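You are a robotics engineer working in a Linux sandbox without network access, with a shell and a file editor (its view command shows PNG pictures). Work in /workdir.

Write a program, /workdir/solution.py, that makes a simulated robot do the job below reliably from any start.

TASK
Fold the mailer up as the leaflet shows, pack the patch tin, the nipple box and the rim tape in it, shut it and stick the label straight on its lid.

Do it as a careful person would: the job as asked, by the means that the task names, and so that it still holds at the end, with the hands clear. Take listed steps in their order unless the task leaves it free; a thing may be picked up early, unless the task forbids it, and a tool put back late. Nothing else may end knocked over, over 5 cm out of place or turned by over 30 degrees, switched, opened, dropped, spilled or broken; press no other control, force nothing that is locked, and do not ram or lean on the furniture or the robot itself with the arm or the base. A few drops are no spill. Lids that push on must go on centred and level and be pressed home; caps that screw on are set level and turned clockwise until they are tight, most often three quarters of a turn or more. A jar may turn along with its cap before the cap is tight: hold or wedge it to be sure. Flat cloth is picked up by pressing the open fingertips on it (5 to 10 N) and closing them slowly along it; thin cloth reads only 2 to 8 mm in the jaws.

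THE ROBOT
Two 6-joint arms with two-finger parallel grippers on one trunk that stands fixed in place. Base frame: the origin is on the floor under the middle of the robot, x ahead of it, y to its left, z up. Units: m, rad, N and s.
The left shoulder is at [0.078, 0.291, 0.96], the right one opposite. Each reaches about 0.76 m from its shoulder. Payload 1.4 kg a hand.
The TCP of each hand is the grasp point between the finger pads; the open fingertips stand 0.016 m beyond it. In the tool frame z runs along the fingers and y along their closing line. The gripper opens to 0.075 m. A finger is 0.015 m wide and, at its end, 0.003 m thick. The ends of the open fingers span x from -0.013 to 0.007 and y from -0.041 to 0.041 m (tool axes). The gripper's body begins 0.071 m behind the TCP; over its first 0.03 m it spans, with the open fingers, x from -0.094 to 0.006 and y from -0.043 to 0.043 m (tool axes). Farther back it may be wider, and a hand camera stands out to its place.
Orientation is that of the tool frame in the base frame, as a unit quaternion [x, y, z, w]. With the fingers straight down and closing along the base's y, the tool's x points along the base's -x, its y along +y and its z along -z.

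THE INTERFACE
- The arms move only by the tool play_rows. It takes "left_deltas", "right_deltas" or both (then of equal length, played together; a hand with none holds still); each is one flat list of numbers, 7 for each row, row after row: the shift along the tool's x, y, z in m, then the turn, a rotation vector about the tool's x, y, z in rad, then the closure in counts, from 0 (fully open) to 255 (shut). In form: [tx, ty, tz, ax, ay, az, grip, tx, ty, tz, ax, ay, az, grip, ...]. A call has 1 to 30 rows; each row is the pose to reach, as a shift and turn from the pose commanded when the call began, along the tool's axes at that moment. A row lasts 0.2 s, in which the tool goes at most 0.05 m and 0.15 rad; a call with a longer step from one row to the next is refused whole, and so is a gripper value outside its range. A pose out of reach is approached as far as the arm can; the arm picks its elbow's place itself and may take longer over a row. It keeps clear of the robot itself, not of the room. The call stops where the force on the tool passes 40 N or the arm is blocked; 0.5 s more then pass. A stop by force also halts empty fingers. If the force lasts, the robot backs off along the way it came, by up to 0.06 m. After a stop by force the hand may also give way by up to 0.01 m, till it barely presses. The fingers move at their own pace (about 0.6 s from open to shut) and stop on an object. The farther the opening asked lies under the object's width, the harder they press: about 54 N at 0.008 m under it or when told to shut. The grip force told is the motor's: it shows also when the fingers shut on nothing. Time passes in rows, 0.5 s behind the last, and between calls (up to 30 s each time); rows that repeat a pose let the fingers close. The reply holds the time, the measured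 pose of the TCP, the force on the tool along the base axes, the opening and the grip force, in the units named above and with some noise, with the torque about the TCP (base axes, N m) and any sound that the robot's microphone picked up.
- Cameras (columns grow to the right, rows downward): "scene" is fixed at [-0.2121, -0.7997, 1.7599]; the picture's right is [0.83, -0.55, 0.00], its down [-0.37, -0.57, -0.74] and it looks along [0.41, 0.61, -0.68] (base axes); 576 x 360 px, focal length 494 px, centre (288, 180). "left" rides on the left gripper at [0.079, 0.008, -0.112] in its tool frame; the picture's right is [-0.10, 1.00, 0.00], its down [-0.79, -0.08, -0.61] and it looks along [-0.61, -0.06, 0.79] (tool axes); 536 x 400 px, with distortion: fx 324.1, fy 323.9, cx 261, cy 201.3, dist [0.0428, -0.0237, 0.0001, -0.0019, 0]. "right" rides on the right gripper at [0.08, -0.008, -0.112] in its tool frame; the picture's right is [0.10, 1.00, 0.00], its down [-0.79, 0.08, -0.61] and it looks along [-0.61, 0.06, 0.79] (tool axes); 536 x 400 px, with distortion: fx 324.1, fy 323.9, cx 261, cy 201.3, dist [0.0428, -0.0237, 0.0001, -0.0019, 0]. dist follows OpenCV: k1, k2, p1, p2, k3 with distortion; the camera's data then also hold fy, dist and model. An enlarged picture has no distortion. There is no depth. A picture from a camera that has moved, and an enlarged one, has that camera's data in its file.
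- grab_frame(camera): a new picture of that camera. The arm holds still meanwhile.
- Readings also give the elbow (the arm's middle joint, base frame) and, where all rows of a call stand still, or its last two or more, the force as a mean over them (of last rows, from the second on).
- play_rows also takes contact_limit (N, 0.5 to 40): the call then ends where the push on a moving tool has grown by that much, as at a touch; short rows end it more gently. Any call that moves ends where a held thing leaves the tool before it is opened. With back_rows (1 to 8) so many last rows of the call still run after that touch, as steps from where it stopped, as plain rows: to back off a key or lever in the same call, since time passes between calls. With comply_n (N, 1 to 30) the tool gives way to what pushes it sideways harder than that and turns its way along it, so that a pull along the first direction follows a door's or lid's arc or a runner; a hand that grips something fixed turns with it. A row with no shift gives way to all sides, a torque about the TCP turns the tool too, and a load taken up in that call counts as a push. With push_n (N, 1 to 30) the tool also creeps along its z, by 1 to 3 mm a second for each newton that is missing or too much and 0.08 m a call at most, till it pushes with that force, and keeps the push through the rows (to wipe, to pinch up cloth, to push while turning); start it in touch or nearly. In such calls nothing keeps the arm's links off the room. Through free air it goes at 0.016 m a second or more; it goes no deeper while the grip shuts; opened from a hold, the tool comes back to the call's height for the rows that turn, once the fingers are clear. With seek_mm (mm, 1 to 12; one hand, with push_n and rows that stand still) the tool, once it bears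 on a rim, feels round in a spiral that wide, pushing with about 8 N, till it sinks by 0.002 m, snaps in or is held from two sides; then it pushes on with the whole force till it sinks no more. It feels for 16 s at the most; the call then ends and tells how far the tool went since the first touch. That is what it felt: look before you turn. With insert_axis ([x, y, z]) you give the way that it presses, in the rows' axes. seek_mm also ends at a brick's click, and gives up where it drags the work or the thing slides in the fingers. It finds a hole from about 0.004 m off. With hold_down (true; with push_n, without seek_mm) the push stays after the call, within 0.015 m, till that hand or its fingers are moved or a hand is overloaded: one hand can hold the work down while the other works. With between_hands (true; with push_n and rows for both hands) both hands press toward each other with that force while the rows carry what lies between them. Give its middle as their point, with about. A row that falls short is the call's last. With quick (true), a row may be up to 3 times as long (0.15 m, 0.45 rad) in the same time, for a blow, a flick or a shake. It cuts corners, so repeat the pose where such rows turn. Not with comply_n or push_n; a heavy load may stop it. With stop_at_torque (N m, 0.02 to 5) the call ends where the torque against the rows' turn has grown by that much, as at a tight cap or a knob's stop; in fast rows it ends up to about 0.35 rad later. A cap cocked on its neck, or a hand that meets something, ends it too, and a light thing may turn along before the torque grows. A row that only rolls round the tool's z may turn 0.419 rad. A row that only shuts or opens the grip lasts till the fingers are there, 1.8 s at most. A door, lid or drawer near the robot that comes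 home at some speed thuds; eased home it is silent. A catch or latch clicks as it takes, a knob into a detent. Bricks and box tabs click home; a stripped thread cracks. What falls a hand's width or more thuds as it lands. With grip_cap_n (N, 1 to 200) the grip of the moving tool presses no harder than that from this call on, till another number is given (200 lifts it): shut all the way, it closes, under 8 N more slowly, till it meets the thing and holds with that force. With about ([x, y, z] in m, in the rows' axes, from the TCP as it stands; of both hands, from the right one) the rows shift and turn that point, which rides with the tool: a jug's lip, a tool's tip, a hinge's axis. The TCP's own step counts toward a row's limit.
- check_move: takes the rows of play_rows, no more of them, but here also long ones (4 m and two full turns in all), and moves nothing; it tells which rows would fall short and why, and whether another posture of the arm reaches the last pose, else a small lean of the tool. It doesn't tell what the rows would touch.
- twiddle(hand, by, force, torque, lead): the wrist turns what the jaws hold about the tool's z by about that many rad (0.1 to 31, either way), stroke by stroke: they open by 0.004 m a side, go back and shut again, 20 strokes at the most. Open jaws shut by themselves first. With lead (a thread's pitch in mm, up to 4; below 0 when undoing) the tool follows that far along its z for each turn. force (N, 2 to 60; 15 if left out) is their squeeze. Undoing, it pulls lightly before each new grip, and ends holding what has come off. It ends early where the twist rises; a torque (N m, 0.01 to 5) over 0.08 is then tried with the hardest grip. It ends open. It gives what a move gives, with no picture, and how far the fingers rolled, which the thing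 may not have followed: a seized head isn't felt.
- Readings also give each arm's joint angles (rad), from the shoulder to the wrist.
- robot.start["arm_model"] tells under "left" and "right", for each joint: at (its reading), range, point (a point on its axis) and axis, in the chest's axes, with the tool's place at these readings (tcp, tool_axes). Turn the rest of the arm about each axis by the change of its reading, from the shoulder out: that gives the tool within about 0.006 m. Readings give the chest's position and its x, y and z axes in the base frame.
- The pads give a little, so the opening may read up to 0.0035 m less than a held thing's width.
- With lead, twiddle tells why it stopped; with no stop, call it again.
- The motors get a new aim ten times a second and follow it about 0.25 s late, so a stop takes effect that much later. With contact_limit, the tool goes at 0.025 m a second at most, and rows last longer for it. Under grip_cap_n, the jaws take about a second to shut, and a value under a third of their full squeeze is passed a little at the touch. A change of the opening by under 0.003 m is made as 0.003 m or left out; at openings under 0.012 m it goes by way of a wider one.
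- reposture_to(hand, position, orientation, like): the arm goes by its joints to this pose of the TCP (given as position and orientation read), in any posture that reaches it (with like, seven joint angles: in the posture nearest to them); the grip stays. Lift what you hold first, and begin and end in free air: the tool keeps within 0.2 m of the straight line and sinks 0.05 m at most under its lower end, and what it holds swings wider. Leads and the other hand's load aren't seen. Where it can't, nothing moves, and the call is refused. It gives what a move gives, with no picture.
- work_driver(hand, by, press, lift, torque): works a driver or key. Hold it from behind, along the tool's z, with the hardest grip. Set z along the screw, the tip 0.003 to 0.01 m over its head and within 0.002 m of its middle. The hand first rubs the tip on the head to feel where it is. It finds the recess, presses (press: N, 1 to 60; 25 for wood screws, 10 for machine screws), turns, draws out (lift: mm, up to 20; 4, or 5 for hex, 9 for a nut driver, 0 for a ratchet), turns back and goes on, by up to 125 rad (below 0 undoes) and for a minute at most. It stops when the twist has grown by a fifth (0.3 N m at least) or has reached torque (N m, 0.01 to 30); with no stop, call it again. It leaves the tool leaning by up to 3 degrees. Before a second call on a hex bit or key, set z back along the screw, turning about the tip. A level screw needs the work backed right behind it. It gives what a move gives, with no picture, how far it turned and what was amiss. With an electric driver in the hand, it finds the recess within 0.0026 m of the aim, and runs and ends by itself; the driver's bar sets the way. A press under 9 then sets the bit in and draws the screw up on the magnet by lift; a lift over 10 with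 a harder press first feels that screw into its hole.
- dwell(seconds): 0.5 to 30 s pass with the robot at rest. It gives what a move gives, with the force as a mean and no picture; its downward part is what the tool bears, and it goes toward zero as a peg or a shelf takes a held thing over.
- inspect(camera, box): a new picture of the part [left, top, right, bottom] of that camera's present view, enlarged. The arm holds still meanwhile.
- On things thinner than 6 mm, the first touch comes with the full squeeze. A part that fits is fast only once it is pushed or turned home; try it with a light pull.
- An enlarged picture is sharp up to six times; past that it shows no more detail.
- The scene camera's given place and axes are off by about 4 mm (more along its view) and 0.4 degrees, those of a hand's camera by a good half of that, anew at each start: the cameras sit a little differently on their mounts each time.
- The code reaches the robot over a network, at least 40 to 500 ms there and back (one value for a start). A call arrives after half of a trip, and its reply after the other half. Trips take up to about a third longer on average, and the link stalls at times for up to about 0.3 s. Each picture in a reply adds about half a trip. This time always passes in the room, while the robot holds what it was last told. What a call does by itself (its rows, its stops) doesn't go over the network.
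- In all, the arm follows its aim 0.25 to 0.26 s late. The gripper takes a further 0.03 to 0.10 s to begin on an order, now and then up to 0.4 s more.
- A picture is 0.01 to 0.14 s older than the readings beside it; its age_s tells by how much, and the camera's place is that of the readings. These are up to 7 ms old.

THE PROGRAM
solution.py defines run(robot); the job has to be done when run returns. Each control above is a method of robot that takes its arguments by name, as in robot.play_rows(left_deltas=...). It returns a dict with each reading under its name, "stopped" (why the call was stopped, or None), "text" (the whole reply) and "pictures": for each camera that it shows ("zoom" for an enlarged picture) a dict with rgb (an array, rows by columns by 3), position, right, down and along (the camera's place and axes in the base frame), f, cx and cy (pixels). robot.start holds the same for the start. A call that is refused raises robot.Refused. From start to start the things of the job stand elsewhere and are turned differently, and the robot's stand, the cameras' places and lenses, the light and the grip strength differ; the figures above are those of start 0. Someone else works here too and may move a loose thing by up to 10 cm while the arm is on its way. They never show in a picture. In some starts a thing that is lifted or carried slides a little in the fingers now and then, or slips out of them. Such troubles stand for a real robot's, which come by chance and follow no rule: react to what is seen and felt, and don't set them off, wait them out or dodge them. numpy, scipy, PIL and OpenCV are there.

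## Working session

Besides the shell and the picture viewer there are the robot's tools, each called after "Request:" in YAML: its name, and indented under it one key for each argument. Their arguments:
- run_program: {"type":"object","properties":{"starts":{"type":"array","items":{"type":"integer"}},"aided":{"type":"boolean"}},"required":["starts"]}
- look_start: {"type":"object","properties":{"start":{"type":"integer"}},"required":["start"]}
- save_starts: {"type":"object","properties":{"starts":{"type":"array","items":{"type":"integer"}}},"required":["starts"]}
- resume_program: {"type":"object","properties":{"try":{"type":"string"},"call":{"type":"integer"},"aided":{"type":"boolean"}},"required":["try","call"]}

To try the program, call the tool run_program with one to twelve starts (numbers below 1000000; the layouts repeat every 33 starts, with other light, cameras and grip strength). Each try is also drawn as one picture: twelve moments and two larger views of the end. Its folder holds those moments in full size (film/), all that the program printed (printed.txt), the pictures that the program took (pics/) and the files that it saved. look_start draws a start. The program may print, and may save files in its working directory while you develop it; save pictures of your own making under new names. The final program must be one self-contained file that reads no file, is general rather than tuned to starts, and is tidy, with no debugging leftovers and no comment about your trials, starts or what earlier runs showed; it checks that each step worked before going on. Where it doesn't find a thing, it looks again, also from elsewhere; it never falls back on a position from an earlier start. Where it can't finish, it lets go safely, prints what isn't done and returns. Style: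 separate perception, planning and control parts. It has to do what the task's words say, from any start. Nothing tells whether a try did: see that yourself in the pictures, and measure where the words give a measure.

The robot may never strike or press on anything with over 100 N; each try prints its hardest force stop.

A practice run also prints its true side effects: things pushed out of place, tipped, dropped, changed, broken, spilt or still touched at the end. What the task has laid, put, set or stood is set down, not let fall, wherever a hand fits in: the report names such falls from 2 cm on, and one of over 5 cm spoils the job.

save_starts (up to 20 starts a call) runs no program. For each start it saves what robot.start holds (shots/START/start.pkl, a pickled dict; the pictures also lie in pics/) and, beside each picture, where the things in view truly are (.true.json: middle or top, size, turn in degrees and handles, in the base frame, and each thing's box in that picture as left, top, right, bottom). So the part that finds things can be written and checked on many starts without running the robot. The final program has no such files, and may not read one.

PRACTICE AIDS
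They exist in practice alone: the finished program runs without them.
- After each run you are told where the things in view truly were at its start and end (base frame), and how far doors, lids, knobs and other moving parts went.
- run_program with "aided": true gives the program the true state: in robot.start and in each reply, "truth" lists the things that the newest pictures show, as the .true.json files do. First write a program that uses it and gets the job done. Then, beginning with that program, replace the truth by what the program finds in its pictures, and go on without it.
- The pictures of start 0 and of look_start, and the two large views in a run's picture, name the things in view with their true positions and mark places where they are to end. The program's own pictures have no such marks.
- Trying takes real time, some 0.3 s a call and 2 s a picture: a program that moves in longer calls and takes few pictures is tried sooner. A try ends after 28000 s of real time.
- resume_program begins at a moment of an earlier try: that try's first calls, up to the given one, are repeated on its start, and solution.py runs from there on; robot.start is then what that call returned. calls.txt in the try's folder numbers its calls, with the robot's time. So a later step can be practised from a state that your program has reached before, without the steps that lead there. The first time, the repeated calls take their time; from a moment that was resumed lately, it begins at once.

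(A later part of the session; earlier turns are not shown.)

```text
truly, at the start (base frame, m): mailer middle [0.44, -0.063, 0.731], turned -80.0 degrees; patch tin middle [0.426, -0.381, 0.742], turned 93.0 degrees; mailer inside top [0.444, -0.063, 0.733], turned -80.0 degrees; nipple box middle [0.499, -0.38, 0.742], turned 84.0 degrees; rim tape middle [0.572, -0.384, 0.742], turned 89.0 degrees; label middle [0.468, 0.361, 0.805], turned -82.0 degrees; mailer left front ear middle [0.33, 0.029, 0.731], turned to -0.0 degrees (shut 90.0, open 0.0); mailer left wall top middle [0.41, 0.099, 0.731], turned to 0.0 degrees (shut 90.0, open 0.0); mailer left outer wall middle [0.417, 0.06, 0.731], turned to -0.0 degrees (shut 90.0, open 0.0); mailer left inner wall middle [0.403, 0.138, 0.731], turned to 0.0 degrees (shut 90.0, open 0.0); mailer front wall middle [0.349, -0.08, 0.731], turned to 0.0 degrees (shut 90.0, open 0.0); mailer left back ear middle [0.51, 0.062, 0.731], turned to 0.0 degrees (shut 90.0, open 0.0); mailer back wall middle [0.531, -0.047, 0.731], turned to -0.0 degrees (shut 90.0, open 0.0); mailer right front ear middle [0.369, -0.188, 0.731], turned to -0.0 degrees (shut 90.0, open 0.0); mailer left lid wing middle [0.602, 0.072, 0.731], turned to 0.0 degrees (shut 90.0, open 0.0); mailer right outer wall middle [0.462, -0.186, 0.731], turned to -0.0 degrees (shut 90.0, open 0.0)
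truly, at the end (base frame, m): label middle [0.394, -0.129, 0.804], turned -89.0 degrees; plug rack middle [0.385, 0.53, 0.741], turned -90.0 degrees; blue nipple driver middle [0.512, 0.49, 0.796], turned -90.0 degrees; label feeder middle [0.505, 0.366, 0.767], turned -83.0 degrees; mailer right wall top middle [0.394, -0.201, 0.804], turned to 91.6 degrees (shut 90.0, open 0.0); mailer right outer wall middle [0.394, -0.205, 0.768], turned to 89.6 degrees (shut 90.0, open 0.0); mailer right lid wing middle [0.396, -0.193, 0.775], turned to 89.2 degrees (shut 90.0, open 0.0); mailer right inner wall middle [0.394, -0.197, 0.768], turned to 87.9 degrees (shut 90.0, open 0.0); mailer lid middle [0.395, -0.116, 0.802], turned to 91.4 degrees (shut 90.0, open 0.0); mailer front wall middle [0.337, -0.116, 0.768], turned to 89.3 degrees (shut 90.0, open 0.0); mailer tuck flap middle [0.34, -0.116, 0.767], turned to 88.3 degrees (shut 90.0, open 0.0); front wheel middle [0.505, 0.745, 0.93], turned -90.0 degrees; spares tray middle [0.501, -0.382, 0.736], turned 89.0 degrees
truly, parts that move: mailer left front ear turns from 90 (shut) to 0 (open) degrees: -0 at the start, -27.6 to 143.2 on the way, 89.5 at the end; mailer left wall top turns from 90 (shut) to 0 (open) degrees: 0 at the start, -1 to 99.4 on the way, 92.5 at the end; mailer left outer wall turns from 90 (shut) to 0 (open) degrees: -0 at the start, -2 to 93 on the way, 89.6 at the end; mailer left inner wall turns from 90 (shut) to 0 (open) degrees: 0 at the start, -2.2 to 97.2 on the way, 86.9 at the end; mailer front wall turns from 90 (shut) to 0 (open) degrees: 0 at the start, 0 to 154.2 on the way, 89.3 at the end; mailer left back ear turns from 90 (shut) to 0 (open) degrees: 0 at the start, -10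 to 145 on the way, 89.5 at the end; mailer back wall turns from 90 (shut) to 0 (open) degrees: -0 at the start, -0.2 to 146.1 on the way, 91 at the end; mailer right front ear turns from 90 (shut) to 0 (open) degrees: -0 at the start, -50.9 to 142.2 on the way, 89.5 at the end

start 148: the program ran to its end; ended at 1996 s after 1026 calls; force stops 0; side effects: none; picture: runs/098_start148/film.png
truly, at the start (base frame, m): mailer middle [0.408, 0.157, 0.731], turned -58.0 degrees; patch tin middle [0.48, -0.324, 0.742], turned 164.0 degrees; mailer inside top [0.411, 0.159, 0.733], turned -58.0 degrees; nipple box middle [0.503, -0.256, 0.742], turned 155.0 degrees; rim tape middle [0.532, -0.188, 0.742], turned 160.0 degrees; label middle [0.399, 0.486, 0.805], turned -83.0 degrees; mailer front wall middle [0.329, 0.108, 0.731], turned to 0.0 degrees (shut 90.0, open 0.0); mailer left front ear middle [0.272, 0.202, 0.731], turned to -0.0 degrees (shut 90.0, open 0.0); mailer left outer wall middle [0.342, 0.263, 0.731], turned to -0.0 degrees (shut 90.0, open 0.0); mailer back wall middle [0.487, 0.206, 0.731], turned to -0.0 degrees (shut 90.0, open 0.0); mailer right front ear middle [0.388, 0.015, 0.731], turned to -0.0 degrees (shut 90.0, open 0.0); mailer right outer wall middle [0.474, 0.051, 0.731], turned to -0.0 degrees (shut 90.0, open 0.0); mailer left wall top middle [0.321, 0.297, 0.731], turned to 0.0 degrees (shut 90.0, open 0.0); mailer left back ear middle [0.428, 0.299, 0.731], turned to 0.0 degrees (shut 90.0, open 0.0); mailer right back ear middle [0.544, 0.112, 0.731], turned to 0.0 degrees (shut 90.0, open 0.0); mailer right wall top middle [0.495, 0.017, 0.731], turned to 0.0 degrees (shut 90.0, open 0.0)
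truly, at the end (base frame, m): mailer middle [0.397, -0.122, 0.731], turned -91.0 degrees; label middle [0.397, -0.137, 0.804], turned -92.0 degrees; mailer right wall top middle [0.395, -0.208, 0.805], turned to 86.9 degrees (shut 90.0, open 0.0); mailer right front ear middle [0.363, -0.207, 0.767], turned to 89.5 degrees (shut 90.0, open 0.0); mailer right outer wall middle [0.395, -0.211, 0.768], turned to 89.6 degrees (shut 90.0, open 0.0); mailer right lid wing middle [0.397, -0.199, 0.775], turned to 90.5 degrees (shut 90.0, open 0.0); mailer right inner wall middle [0.395, -0.204, 0.769], turned to 92.6 degrees (shut 90.0, open 0.0); mailer left wall top middle [0.399, -0.037, 0.804], turned to 92.2 degrees (shut 90.0, open 0.0); mailer lid middle [0.397, -0.122, 0.802], turned to 91.4 degrees (shut 90.0, open 0.0); mailer front wall middle [0.34, -0.121, 0.768], turned to 89.3 degrees (shut 90.0, open 0.0); mailer left outer wall middle [0.399, -0.034, 0.768], turned to 89.6 degrees (shut 90.0, open 0.0); mailer left lid wing middle [0.401, -0.045, 0.775], turned to 89.2 degrees (shut 90.0, open 0.0); spares tray middle [0.505, -0.255, 0.736], turned 160.0 degrees; mailer back wall middle [0.453, -0.124, 0.768], turned to 91.0 degrees (shut 90.0, open 0.0); label feeder middle [0.435, 0.49, 0.767], turned -83.0 degrees
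truly, parts that move: mailer front wall turns from 90 (shut) to 0 (open) degrees: 0 at the start, 0 to 155.2 on the way, 89.3 at the end; mailer left front ear turns from 90 (shut) to 0 (open) degrees: -0 at the start, -54.2 to 144.9 on the way, 89.5 at the end; mailer left outer wall turns from 90 (shut) to 0 (open) degrees: -0 at the start, -0.9 to 93.3 on the way, 89.6 at the end; mailer back wall turns from 90 (shut) to 0 (open) degrees: -0 at the start, -0 to 145.7 on the way, 91 at the end; mailer right front ear turns from 90 (shut) to 0 (open) degrees: -0 at the start, -54.2 to 145.3 on the way, 89.5 at the end; mailer right outer wall turns from 90 (shut) to 0 (open) degrees: -0 at the start, -0 to 93.6 on the way, 89.6 at the end; mailer left wall top turns from 90 (shut) to 0 (open) degrees: 0 at the start, -1.3 to 99.3 on the way, 92.2 at the end; mailer left back ear turns from 90 (shut) to 0 (open) degrees: 0 at the start, -19.9 to 144.6 on the way, 89.5 at the end
Mishap: the right hand falls short.
Mishap: the right hand falls short.
Mishap: the nipple box has been moved.

start 149: the program ran to its end; ended at 1760 s after 853 calls; force stops 1, the hardest at 40 N; side effects: lace wheel is still touched; picture: runs/098_start149/film.png
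truly, at the start (base frame, m): mailer middle [0.378, -0.043, 0.731], turned -112.0 degrees; patch tin middle [0.466, -0.346, 0.742], turned 16.0 degrees; mailer inside top [0.382, -0.044, 0.733], turned -112.0 degrees; nipple box middle [0.483, -0.416, 0.742], turned 7.0 degrees; rim tape middle [0.494, -0.489, 0.742], turned 12.0 degrees; label middle [0.306, 0.325, 0.805], turned -102.0 degrees; blue nipple driver middle [0.362, 0.44, 0.796], turned -90.0 degrees; driver holder middle [0.36, 0.44, 0.753], turned -90.0 degrees; label feeder middle [0.343, 0.317, 0.767], turned -102.0 degrees; plug rack middle [0.235, 0.48, 0.741], turned -90.0 degrees; front wheel middle [0.355, 0.695, 0.93], turned -90.0 degrees; mailer left inner wall middle [0.456, 0.146, 0.731], turned to 0.0 degrees (shut 90.0, open 0.0); spares tray middle [0.481, -0.418, 0.736], turned 12.0 degrees; mailer left wall top middle [0.441, 0.11, 0.731], turned to 0.0 degrees (shut 90.0, open 0.0); mailer left front ear middle [0.335, 0.094, 0.731], turned to -0.0 degrees (shut 90.0, open 0.0); mailer left outer wall middle [0.426, 0.073, 0.731], turned to -0.0 degrees (shut 90.0, open 0.0)
truly, at the end (base frame, m): mailer middle [0.381, -0.135, 0.731], turned -93.0 degrees; label middle [0.38, -0.148, 0.804], turned -94.0 degrees; blue nipple driver middle [0.362, 0.44, 0.796], turned -90.0 degrees; front wheel middle [0.357, 0.695, 0.931], turned -91.0 degrees; driver holder middle [0.36, 0.44, 0.753], turned -90.0 degrees; plug rack middle [0.235, 0.48, 0.741], turned -90.0 degrees; mailer right wall top middle [0.376, -0.22, 0.804], turned to 92.6 degrees (shut 90.0, open 0.0); label feeder middle [0.343, 0.317, 0.767], turned -102.0 degrees; mailer right front ear middle [0.344, -0.218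, 0.767], turned to 89.5 degrees (shut 90.0, open 0.0); mailer right outer wall middle [0.375, -0.223, 0.768], turned to 89.6 degrees (shut 90.0, open 0.0); mailer right lid wing middle [0.378, -0.211, 0.775], turned to 91.3 degrees (shut 90.0, open 0.0); mailer right inner wall middle [0.376, -0.216, 0.768], turned to 86.8 degrees (shut 90.0, open 0.0); spares tray middle [0.481, -0.418, 0.736], turned 12.0 degrees; mailer lid middle [0.381, -0.135, 0.802], turned to 91.4 degrees (shut 90.0, open 0.0); mailer front wall middle [0.324, -0.131, 0.768], turned to 89.3 degrees (shut 90.0, open 0.0); mailer tuck flap middle [0.327, -0.132, 0.767], turned to 88.3 degrees (shut 90.0, open 0.0)
truly, parts that move: mailer left inner wall turns from 90 (shut) to 0 (open) degrees: 0 at the start, -1.1 to 109.3 on the way, 87.4 at the end; mailer left wall top turns from 90 (shut) to 0 (open) degrees: 0 at the start, 0 to 99.6 on the way, 92 at the end; mailer left front ear turns from 90 (shut) to 0 (open) degrees: -0 at the start, -41.1 to 143.5 on the way, 89.5 at the end; mailer left outer wall turns from 90 (shut) to 0 (open) degrees: -0 at the start, -0 to 94.4 on the way, 89.6 at the end; mailer right inner wall turns from 90 (shut) to 0 (open) degrees: 0 at the start, -3.3 to 99.3 on the way, 86.8 at the end; mailer right wall top turns from 90 (shut) to 0 (open) degrees: 0 at the start, -2.5 to 99.5 on the way, 92.6 at the end; mailer right outer wall turns from 90 (shut) to 0 (open) degrees: -0 at the start, -6.1 to 93 on the way, 89.6 at the end; mailer right back ear turns from 90 (shut) to 0 (open) degrees: 0 at the start, -9 to 143.3 on the way, 89.5 at the end

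start 150: the program ran to its end; ended at 1921 s after 981 calls; force stops 0; side effects: none; picture: runs/098_start150/film.png
truly, at the start (base frame, m): mailer middle [0.355, 0.074, 0.731], turned -99.0 degrees; patch tin middle [0.404, -0.275, 0.742], turned 106.0 degrees; mailer inside top [0.359, 0.074, 0.733], turned -99.0 degrees; nipple box middle [0.474, -0.259, 0.742], turned 97.0 degrees; rim tape middle [0.547, -0.248, 0.742], turned 102.0 degrees; label middle [0.411, 0.412, 0.805], turned -92.0 degrees; mailer right inner wall middle [0.321, -0.127, 0.731], turned to 0.0 degrees (shut 90.0, open 0.0); mailer right wall top middle [0.328, -0.088, 0.731], turned to 0.0 degrees (shut 90.0, open 0.0); mailer front wall middle [0.263, 0.09, 0.731], turned to -0.0 degrees (shut 90.0, open 0.0); mailer right outer wall middle [0.334, -0.049, 0.731], turned to -0.0 degrees (shut 90.0, open 0.0); mailer right front ear middle [0.246, -0.019, 0.731], turned to -0.0 degrees (shut 90.0, open 0.0); spares tray middle [0.476, -0.26, 0.736], turned 102.0 degrees; mailer right back ear middle [0.427, -0.049, 0.731], turned to 0.0 degrees (shut 90.0, open 0.0); mailer left front ear middle [0.283, 0.198, 0.731], turned to -0.0 degrees (shut 90.0, open 0.0); mailer left outer wall middle [0.375, 0.198, 0.731], turned to -0.0 degrees (shut 90.0, open 0.0); mailer right lid wing middle [0.519, -0.059, 0.731], turned to 0.0 degrees (shut 90.0, open 0.0)
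truly, at the end (base frame, m): label middle [0.367, 0.131, 0.804], turned -83.0 degrees; mailer left wall top middle [0.358, 0.231, 0.805], turned to 89.3 degrees (shut 90.0, open 0.0); mailer left front ear middle [0.327, 0.228, 0.767], turned to 89.5 degrees (shut 90.0, open 0.0); mailer left lid wing middle [0.361, 0.224, 0.775], turned to 89.5 degrees (shut 90.0, open 0.0); mailer left outer wall middle [0.358, 0.235, 0.768], turned to 89.6 degrees (shut 90.0, open 0.0); mailer left inner wall middle [0.358, 0.227, 0.769], turned to 90.2 degrees (shut 90.0, open 0.0); mailer lid middle [0.367, 0.147, 0.802], turned to 91.4 degrees (shut 90.0, open 0.0); mailer front wall middle [0.31, 0.141, 0.768], turned to 89.3 degrees (shut 90.0, open 0.0); mailer tuck flap middle [0.313, 0.141, 0.767], turned to 88.3 degrees (shut 90.0, open 0.0); spares tray middle [0.476, -0.26, 0.736], turned 102.0 degrees; mailer right wall top middle [0.376, 0.062, 0.804], turned to 91.5 degrees (shut 90.0, open 0.0); mailer back wall middle [0.422, 0.152, 0.768], turned to 91.0 degrees (shut 90.0, open 0.0); label feeder middle [0.448, 0.411, 0.767], turned -93.0 degrees; mailer right lid wing middle [0.377, 0.07, 0.775], turned to 89.2 degrees (shut 90.0, open 0.0); mailer right inner wall middle [0.375, 0.066, 0.768], turned to 88.0 degrees (shut 90.0, open 0.0); mailer right outer wall middle [0.376, 0.059, 0.768], turned to 89.6 degrees (shut 90.0, open 0.0)
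truly, parts that move: mailer right inner wall turns from 90 (shut) to 0 (open) degrees: 0 at the start, -2.4 to 108.9 on the way, 88 at the end; mailer right wall top turns from 90 (shut) to 0 (open) degrees: 0 at the start, 0 to 99.1 on the way, 91.5 at the end; mailer front wall turns from 90 (shut) to 0 (open) degrees: -0 at the start, -0 to 153.3 on the way, 89.3 at the end; mailer right outer wall turns from 90 (shut) to 0 (open) degrees: -0 at the start, -1.3 to 94.2 on the way, 89.6 at the end; mailer right front ear turns from 90 (shut) to 0 (open) degrees: -0 at the start, -47.8 to 143.6 on the way, 89.5 at the end; mailer right back ear turns from 90 (shut) to 0 (open) degrees: 0 at the start, -8.6 to 142 on the way, 89.5 at the end; mailer left front ear turns from 90 (shut) to 0 (open) degrees: -0 at the start, -47.8 to 144.5 on the way, 89.5 at the end; mailer left outer wall turns from 90 (shut) to 0 (open) degrees: -0 at the start, -2.3 to 93.9 on the way, 89.6 at the end
Mishap: stopped in row 2 (left hand): the held thing left the tool.

start 151: the program ran to its end; ended at 1969 s after 956 calls; force stops 0; side effects: none; picture: runs/098_start151/film.png
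truly, at the start (base frame, m): mailer middle [0.368, 0.013, 0.731], turned -129.0 degrees; patch tin middle [0.633, -0.324, 0.742], turned -82.0 degrees; mailer inside top [0.371, 0.011, 0.733], turned -129.0 degrees; nipple box middle [0.562, -0.331, 0.742], turned -91.0 degrees; rim tape middle [0.488, -0.333, 0.742], turned -86.0 degrees; label middle [0.381, 0.423, 0.805], turned -116.0 degrees; mailer front wall middle [0.296, 0.071, 0.731], turned to 0.0 degrees (shut 90.0, open 0.0); mailer right front ear middle [0.227, -0.015, 0.731], turned to -0.0 degrees (shut 90.0, open 0.0); mailer left front ear middle [0.365, 0.156, 0.731], turned to -0.0 degrees (shut 90.0, open 0.0); mailer right outer wall middle [0.29, -0.084, 0.731], turned to -0.0 degrees (shut 90.0, open 0.0); mailer left outer wall middle [0.446, 0.111, 0.731], turned to -0.0 degrees (shut 90.0, open 0.0); mailer right wall top middle [0.265, -0.115, 0.731], turned to 0.0 degrees (shut 90.0, open 0.0); mailer back wall middle [0.441, -0.045, 0.731], turned to -0.0 degrees (shut 90.0, open 0.0); mailer left wall top middle [0.471, 0.142, 0.731], turned to 0.0 degrees (shut 90.0, open 0.0); mailer right inner wall middle [0.24, -0.146, 0.731], turned to 0.0 degrees (shut 90.0, open 0.0); mailer right back ear middle [0.37, -0.13, 0.731], turned to 0.0 degrees (shut 90.0, open 0.0)
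truly, at the end (base frame, m): mailer middle [0.398, -0.148, 0.731], turned -88.0 degrees; label middle [0.397, -0.161, 0.804], turned -89.0 degrees; mailer right wall top middle [0.4, -0.234, 0.805], turned to 86.3 degrees (shut 90.0, open 0.0); mailer right front ear middle [0.368, -0.234, 0.767], turned to 89.5 degrees (shut 90.0, open 0.0); mailer right outer wall middle [0.4, -0.237, 0.768], turned to 89.6 degrees (shut 90.0, open 0.0); mailer right lid wing middle [0.402, -0.226, 0.775], turned to 89.2 degrees (shut 90.0, open 0.0); mailer right inner wall middle [0.4, -0.23, 0.769], turned to 93.1 degrees (shut 90.0, open 0.0); mailer front wall middle [0.341, -0.15, 0.768], turned to 89.3 degrees (shut 90.0, open 0.0); mailer lid middle [0.398, -0.148, 0.802], turned to 91.4 degrees (shut 90.0, open 0.0); mailer back wall middle [0.453, -0.147, 0.768], turned to 91.0 degrees (shut 90.0, open 0.0); mailer left wall top middle [0.395, -0.063, 0.805], turned to 90.2 degrees (shut 90.0, open 0.0); spares tray middle [0.56, -0.33, 0.736], turned -86.0 degrees; label feeder middle [0.414, 0.407, 0.767], turned -116.0 degrees; mailer left lid wing middle [0.397, -0.072, 0.775], turned to 90.4 degrees (shut 90.0, open 0.0); mailer left outer wall middle [0.395, -0.06, 0.768], turned to 89.6 degrees (shut 90.0, open 0.0)
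truly, parts that move: mailer front wall turns from 90 (shut) to 0 (open) degrees: 0 at the start, 0 to 150.9 on the way, 89.3 at the end; mailer right front ear turns from 90 (shut) to 0 (open) degrees: -0 at the start, -38.4 to 145 on the way, 89.5 at the end; mailer left front ear turns from 90 (shut) to 0 (open) degrees: -0 at the start, -38.4 to 142 on the way, 89.5 at the end; mailer right outer wall turns from 90 (shut) to 0 (open) degrees: -0 at the start, -0.9 to 93.1 on the way, 89.6 at the end; mailer left outer wall turns from 90 (shut) to 0 (open) degrees: -0 at the start, -1.7 to 92.7 on the way, 89.6 at the end; mailer right wall top turns from 90 (shut) to 0 (open) degrees: 0 at the start, -1.2 to 99.5 on the way, 86.3 at the end; mailer back wall turns from 90 (shut) to 0 (open) degrees: -0 at the start, -0 to 145.4 on the way, 91 at the end; mailer left wall top turns from 90 (shut) to 0 (open) degrees: 0 at the start, -0.2 to 99.2 on the way, 90.2 at the end
Mishap: stopped in row 2 (right hand): the held thing left the tool.

start 152: the program ran to its end; ended at 1781 s after 866 calls; force stops 0; side effects: none; picture: runs/098_start152/film.png
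truly, at the start (base frame, m): mailer middle [0.395, -0.106, 0.731], turned -73.0 degrees; patch tin middle [0.587, -0.389, 0.742], turned -53.0 degrees; mailer inside top [0.399, -0.105, 0.733], turned -73.0 degrees; nipple box middle [0.528, -0.43, 0.742], turned -62.0 degrees; rim tape middle [0.464, -0.467, 0.742], turned -57.0 degrees; label middle [0.462, 0.282, 0.805], turned -66.0 degrees; mailer left front ear middle [0.276, -0.027, 0.731], turned to -0.0 degrees (shut 90.0, open 0.0); mailer left outer wall middle [0.359, 0.014, 0.731], turned to -0.0 degrees (shut 90.0, open 0.0); mailer left wall top middle [0.348, 0.052, 0.731], turned to 0.0 degrees (shut 90.0, open 0.0); mailer right front ear middle [0.34, -0.238, 0.731], turned to -0.0 degrees (shut 90.0, open 0.0); mailer left inner wall middle [0.336, 0.09, 0.731], turned to 0.0 degrees (shut 90.0, open 0.0); mailer right inner wall middle [0.455, -0.301, 0.731], turned to 0.0 degrees (shut 90.0, open 0.0); mailer right wall top middle [0.443, -0.264, 0.731], turned to 0.0 degrees (shut 90.0, open 0.0); mailer front wall middle [0.307, -0.133, 0.731], turned to -0.0 degrees (shut 90.0, open 0.0); mailer right outer wall middle [0.432, -0.225, 0.731], turned to -0.0 degrees (shut 90.0, open 0.0); mailer left back ear middle [0.451, 0.026, 0.731], turned to 0.0 degrees (shut 90.0, open 0.0)
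truly, at the end (base frame, m): label middle [0.391, -0.13, 0.804], turned -90.0 degrees; mailer right wall top middle [0.39, -0.201, 0.805], turned to 88.4 degrees (shut 90.0, open 0.0); mailer right front ear middle [0.358, -0.201, 0.767], turned to 89.5 degrees (shut 90.0, open 0.0); plug rack middle [0.385, 0.48, 0.741], turned -90.0 degrees; mailer right outer wall middle [0.39, -0.205, 0.768], turned to 89.6 degrees (shut 90.0, open 0.0); mailer right lid wing middle [0.392, -0.193, 0.775], turned to 90.4 degrees (shut 90.0, open 0.0); mailer right inner wall middle [0.39, -0.197, 0.769], turned to 91.0 degrees (shut 90.0, open 0.0); mailer lid middle [0.391, -0.116, 0.802], turned to 91.4 degrees (shut 90.0, open 0.0); spares tray middle [0.525, -0.429, 0.736], turned -57.0 degrees; blue nipple driver middle [0.512, 0.44, 0.796], turned -90.0 degrees; mailer front wall middle [0.334, -0.115, 0.768], turned to 89.3 degrees (shut 90.0, open 0.0); mailer tuck flap middle [0.337, -0.115, 0.767], turned to 88.3 degrees (shut 90.0, open 0.0); mailer back wall middle [0.447, -0.117, 0.768], turned to 91.0 degrees (shut 90.0, open 0.0); driver holder middle [0.51, 0.44, 0.753], turned -90.0 degrees; label feeder middle [0.495, 0.298, 0.767], turned -66.0 degrees; mailer left wall top middle [0.392, -0.031, 0.804], turned to 92.8 degrees (shut 90.0, open 0.0)
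truly, parts that move: mailer left front ear turns from 90 (shut) to 0 (open) degrees: -0 at the start, -28.9 to 146 on the way, 89.5 at the end; mailer left outer wall turns from 90 (shut) to 0 (open) degrees: -0 at the start, -0 to 93.4 on the way, 89.6 at the end; mailer left wall top turns from 90 (shut) to 0 (open) degrees: 0 at the start, -0.1 to 99.5 on the way, 92.8 at the end; mailer right front ear turns from 90 (shut) to 0 (open) degrees: -0 at the start, -53.1 to 144.2 on the way, 89.5 at the end; mailer left inner wall turns from 90 (shut) to 0 (open) degrees: 0 at the start, 0 to 99.1 on the way, 86.6 at the end; mailer right inner wall turns from 90 (shut) to 0 (open) degrees: 0 at the start, -14.3 to 109.7 on the way, 91 at the end; mailer right wall top turns from 90 (shut) to 0 (open) degrees: 0 at the start, -0.1 to 98.9 on the way, 88.4 at the end; mailer front wall turns from 90 (shut) to 0 (open) degrees: -0 at the start, -0 to 154.8 on the way, 89.3 at the end
```

```bash
cd /workdir && tail -12 runs/098_start149/calls.txt; cat runs/098_start149/printed.txt; ls runs/098_start149/film
```

```text
842 1734.5 s play_rows
843 1735.9 s dwell
844 1737.2 s play_rows
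845 1740.9 s play_rows
846 1742.4 s play_rows
847 1743.0 s inspect
848 1743.6 s grab_frame
849 1744.2 s grab_frame
850 1748.1 s play_rows
851 1748.5 s grab_frame
852 1753.9 s play_rows
853 1760.1 s play_rows
00_0s.png
01_57s.png
02_97s.png
03_177s.png
04_270s.png
05_427s.png
06_589s.png
07_862s.png
08_1012s.png
09_1249s.png
10_1463s.png
11_1760s.png
```

View /workdir/runs/098_start149/film.png

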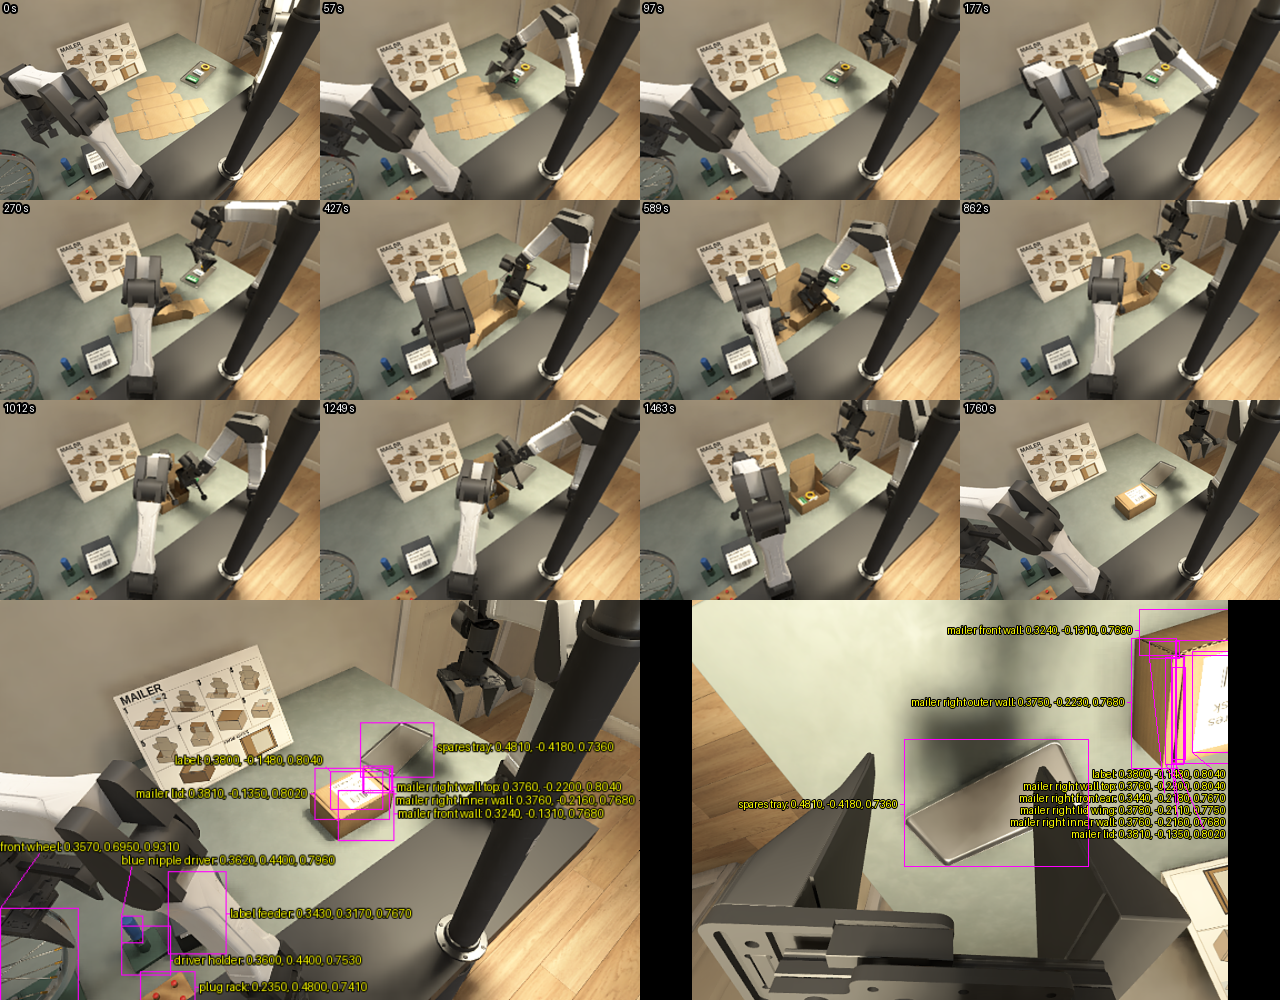

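```bash
cd /workdir && ls && wc -l p/*.py && cat p/z_run.py && cat p/h_plan.py
```

```text
__pycache__
an1.py
an2.py
an3.py
an4.py
an5.py
an6.py
b.sh
calall.pkl
cl.sh
dev.py
ed.py
fin.sh
final.py
final_098.py
geo.py
hs.py
lg.sh
off.py
outl.py
p
pics
recal.py
rect.py
rl.sh
runs
shots
solution.py
src
start0
sv.py
t1.py
t_33.py
t_33b.py
t_47.py
t_47b.py
t_a.py
t_all.py
t_b.py
t_body.py
t_body2.py
t_c.py
t_d.py
t_e.py
t_ear.py
t_end.py
t_f.py
t_find.py
t_fm.py
t_fr.py
t_g.py
t_h.py
t_h2.py
t_i.py
t_j.py
t_k.py
t_l.py
t_lab.py
t_look.py
t_m.py
t_meet.py
t_meet2.py
t_n.py
t_o.py
t_p.py
t_pr.py
t_q.py
t_r.py
t_s.py
t_t.py
t_tr.py
t_u.py
t_v.py
t_w.py
t_x.py
tools.py
top.py
truth.py
v
x
   169 p/a_geo.py
   153 p/b_arm.py
   224 p/c_model.py
   167 p/d_space.py
   126 p/e_rig.py
   345 p/f_see.py
   127 p/f_things.py
    49 p/g_eyes.py
    78 p/h_plan.py
   662 p/i_strokes.py
   200 p/j_job.py
   370 p/k_fold.py
   143 p/l_steps.py
    17 p/z_run.py
  2830 total


def run(robot):
    job = Job(robot)
    steps = [("find the things", job.survey), ("find the things", job.scout), ("raise the front wall", job.raise_front),
             ("raise the back wall", job.raise_back), ("turn the ears in", job.turn_ears_in), ("raise the side walls", job.raise_sides),
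             ("roll the side walls", job.roll_sides), ("pack the spares", job.pack), ("fold the wings and the flap", job.crease_lid), ("shut the lid", job.shut),
             ("stick the label on", job.stick_label)]
    for index, (_, step) in enumerate(steps):
        try:
            step()
        except (Trouble, robot.Refused) as trouble:
            print(f"Stopped: {trouble}. Not done: {', '.join(dict.fromkeys(name for name, _ in steps[index:]))}.")
            break
    with contextlib.suppress(Trouble, robot.Refused):
        job.let_go()
        job.rest_both(high=True)

# ---------------------------------------------------------------- planning

MIDDLE = grid(np.linspace(0.22, 0.72, 9), np.linspace(-0.3, 0.35, 11), [TABLE]).T


def leaning(lean, toward, roll):
    """Tool orientations whose wrist leans from the vertical toward a heading, with the camera's side toward another."""
    up = vec(sind(lean) * cosd(toward), sind(lean) * sind(toward), cosd(lean))
    tilt = rot(unit(np.cross(EZ, up)) * np.radians(lean)[..., None])
    return tilt @ axes(-EZ, vec(cosd(roll), sind(roll), 0))


def hiding(arm, T, eye, points):
    """The share of the points that the arm hides from the eye, for each of its poses."""
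    starts, ends = arm.linkage.bones(arm.solve(T))
    spine = np.concatenate([np.linspace(starts, ends, 5, axis=2).reshape(len(T), -1, 3), apply(T, grid((-0.05, 0.03), [0], (-0.1, -0.04)).T)], 1)
    return (norm(np.cross(spine[:, :, None] - eye, unit(points - eye))) < 0.055).any(1).mean(1)


def rest_pose(arm, eye, points):
    """A pose high up on the arm's own side in which it hides the least of these points from the eye."""
    x, y, lean = grid((0.2, 0.26, 0.32), (0.2, 0.3, 0.4, 0.5), (0, 30))
    z, home = 0.99 + lean * 0.002, np.degrees(np.arctan2(arm.linkage.foot[1] - y * arm.sign, arm.linkage.foot[0] - x))
    T = pose(vec(x, y * arm.sign, z), leaning(lean, home, home))
    return T[np.argmin(hiding(arm, T, eye, points) + 9 * (arm.linkage.room(arm.solve(T)) < 0.08) + 0.2 * norm(vec(x - 0.24, y - 0.36, z - 0.99)))]


def watch_pose(space, arm, eye, mailer, other):
    """A pose at the mailer's side from which the hand sees it, out of the way of the other hand and of the eye."""
    x, y, z, lean, roll = grid((-0.15, -0.1, -0.05, 0), (0.19, 0.23, 0.27), (0.17, 0.21, 0.25), (0, 12, 24, 36), (-20, 0, 20))
    away, middle = np.degrees(np.arctan2(arm.sign * y, x - 0.01)), place(mailer.T, [0, 0.01, 0.05])
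    T = pose(mailer.T[:3, 3] + vec(x, arm.sign * y, z), leaning(lean, away, away + roll))
    points, sight = mailer.points()[::4], place(inv(T), middle) - arm.mount[:3, 3]
    tight = np.maximum(0.025 - space.margin(arm, T, OPEN, np.vstack([space.fixed(), points]), other=other), 0)
    cost = 3 * hiding(arm, T, eye, points[::4]) + 3 * norm(unit(sight) - unit([-0.43, 0, 0.9])) + norm(sight) + np.abs(x + 0.07)
    return T[np.argmin(cost + 100 * tight + 10 * (0.13 - arm.sign * T[:, 1, 3]).clip(0))]


def viewpoints(arm, target, distances, aside=30):
    """Hand poses from which its camera looks down at the target, and sees it so many degrees aside of the tool's z."""
    lean, toward, roll, distance = grid((10, 25, 40, 55), np.arange(0, 360, 30), np.arange(0, 360, 30), distances)
    R = leaning(lean, toward, roll)
    sight = R @ vec(-sind(aside), 0, cosd(aside))
    return pose(target - sight * distance[:, None] - R @ arm.mount[:3, 3], R)[sight[:, 2] < -0.72]


def overlook_pose(space, arm, target, slant, points, other):
    """A pose from which a hand looks down at the target; `slant` is the wished level part of its line of sight."""
    T = viewpoints(arm, target, (0.23, 0.28, 0.33), 23)
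    sight = target - place(T, arm.mount[:3, 3])
    tight = (0.03 - space.margin(arm, T, OPEN, points, other=other, spare=0.015)).clip(0)
    return T[np.argmin(100 * tight + norm(unit(sight)[:, :2] - slant) + norm(sight) + 0.08 * np.abs(arm.solve(T) - arm.aim_q).max(1))]


def scout_pose(space, arm, target, points, other):
    """A high pose, not far out, from which a hand sees a strip of the table from its front to its back."""
    T = viewpoints(arm, target, (0.34, 0.39, 0.44), 21)
    hand = apply(T, np.vstack(hand_parts(OPEN)))
    T = T[(hand[..., 2].min(1) > TABLE + 0.18) & (hand[..., 0].max(1) < 0.57) & (np.abs(hand[..., 1]).max(1) < 0.48)]
    T = T[space.margin(arm, T, OPEN, points, other=other, spare=0.015) > 0.03]
    sight = unit(target - place(T, arm.mount[:3, 3]))
    return T[np.argmin(norm(sight[:, :2]) + 0.6 * np.abs(T[:, 1, 1]) + 0.08 * np.abs(arm.solve(T) - arm.aim_q).max(1))]


def survey_poses(space, arm, blank, other, count):
    """Poses as unlike as may be from which a hand sees the flat blank, in the order of a short tour."""
    T = viewpoints(arm, place(blank, [0, 0.03, 0]), (0.27, 0.33))
    hand = apply(T, np.vstack(hand_parts(OPEN)))
    T = T[(hand[..., 2].min(1) > space.table + 0.11) & (hand[..., 0].max(1) < 0.64)]
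    T = T[space.margin(arm, T, OPEN, space.fixed(), other=other) > 0.025]
    q = arm.solve(T)
    apart = norm((q[:, None] - q[None]) * [1, 1, 1, 1.2, 1.5, 0.6])
    chosen = [int(norm(q - arm.aim_q).argmin())]
    while len(chosen) < count:
        chosen.append(int(apart[chosen].min(0).argmax()))
    tours = [[chosen[0], *order] for order in itertools.permutations(chosen[1:])]
    return T[min(tours, key=lambda tour: np.abs(np.diff(q[tour + chosen[:1]], axis=0)).max(1).sum())]
```

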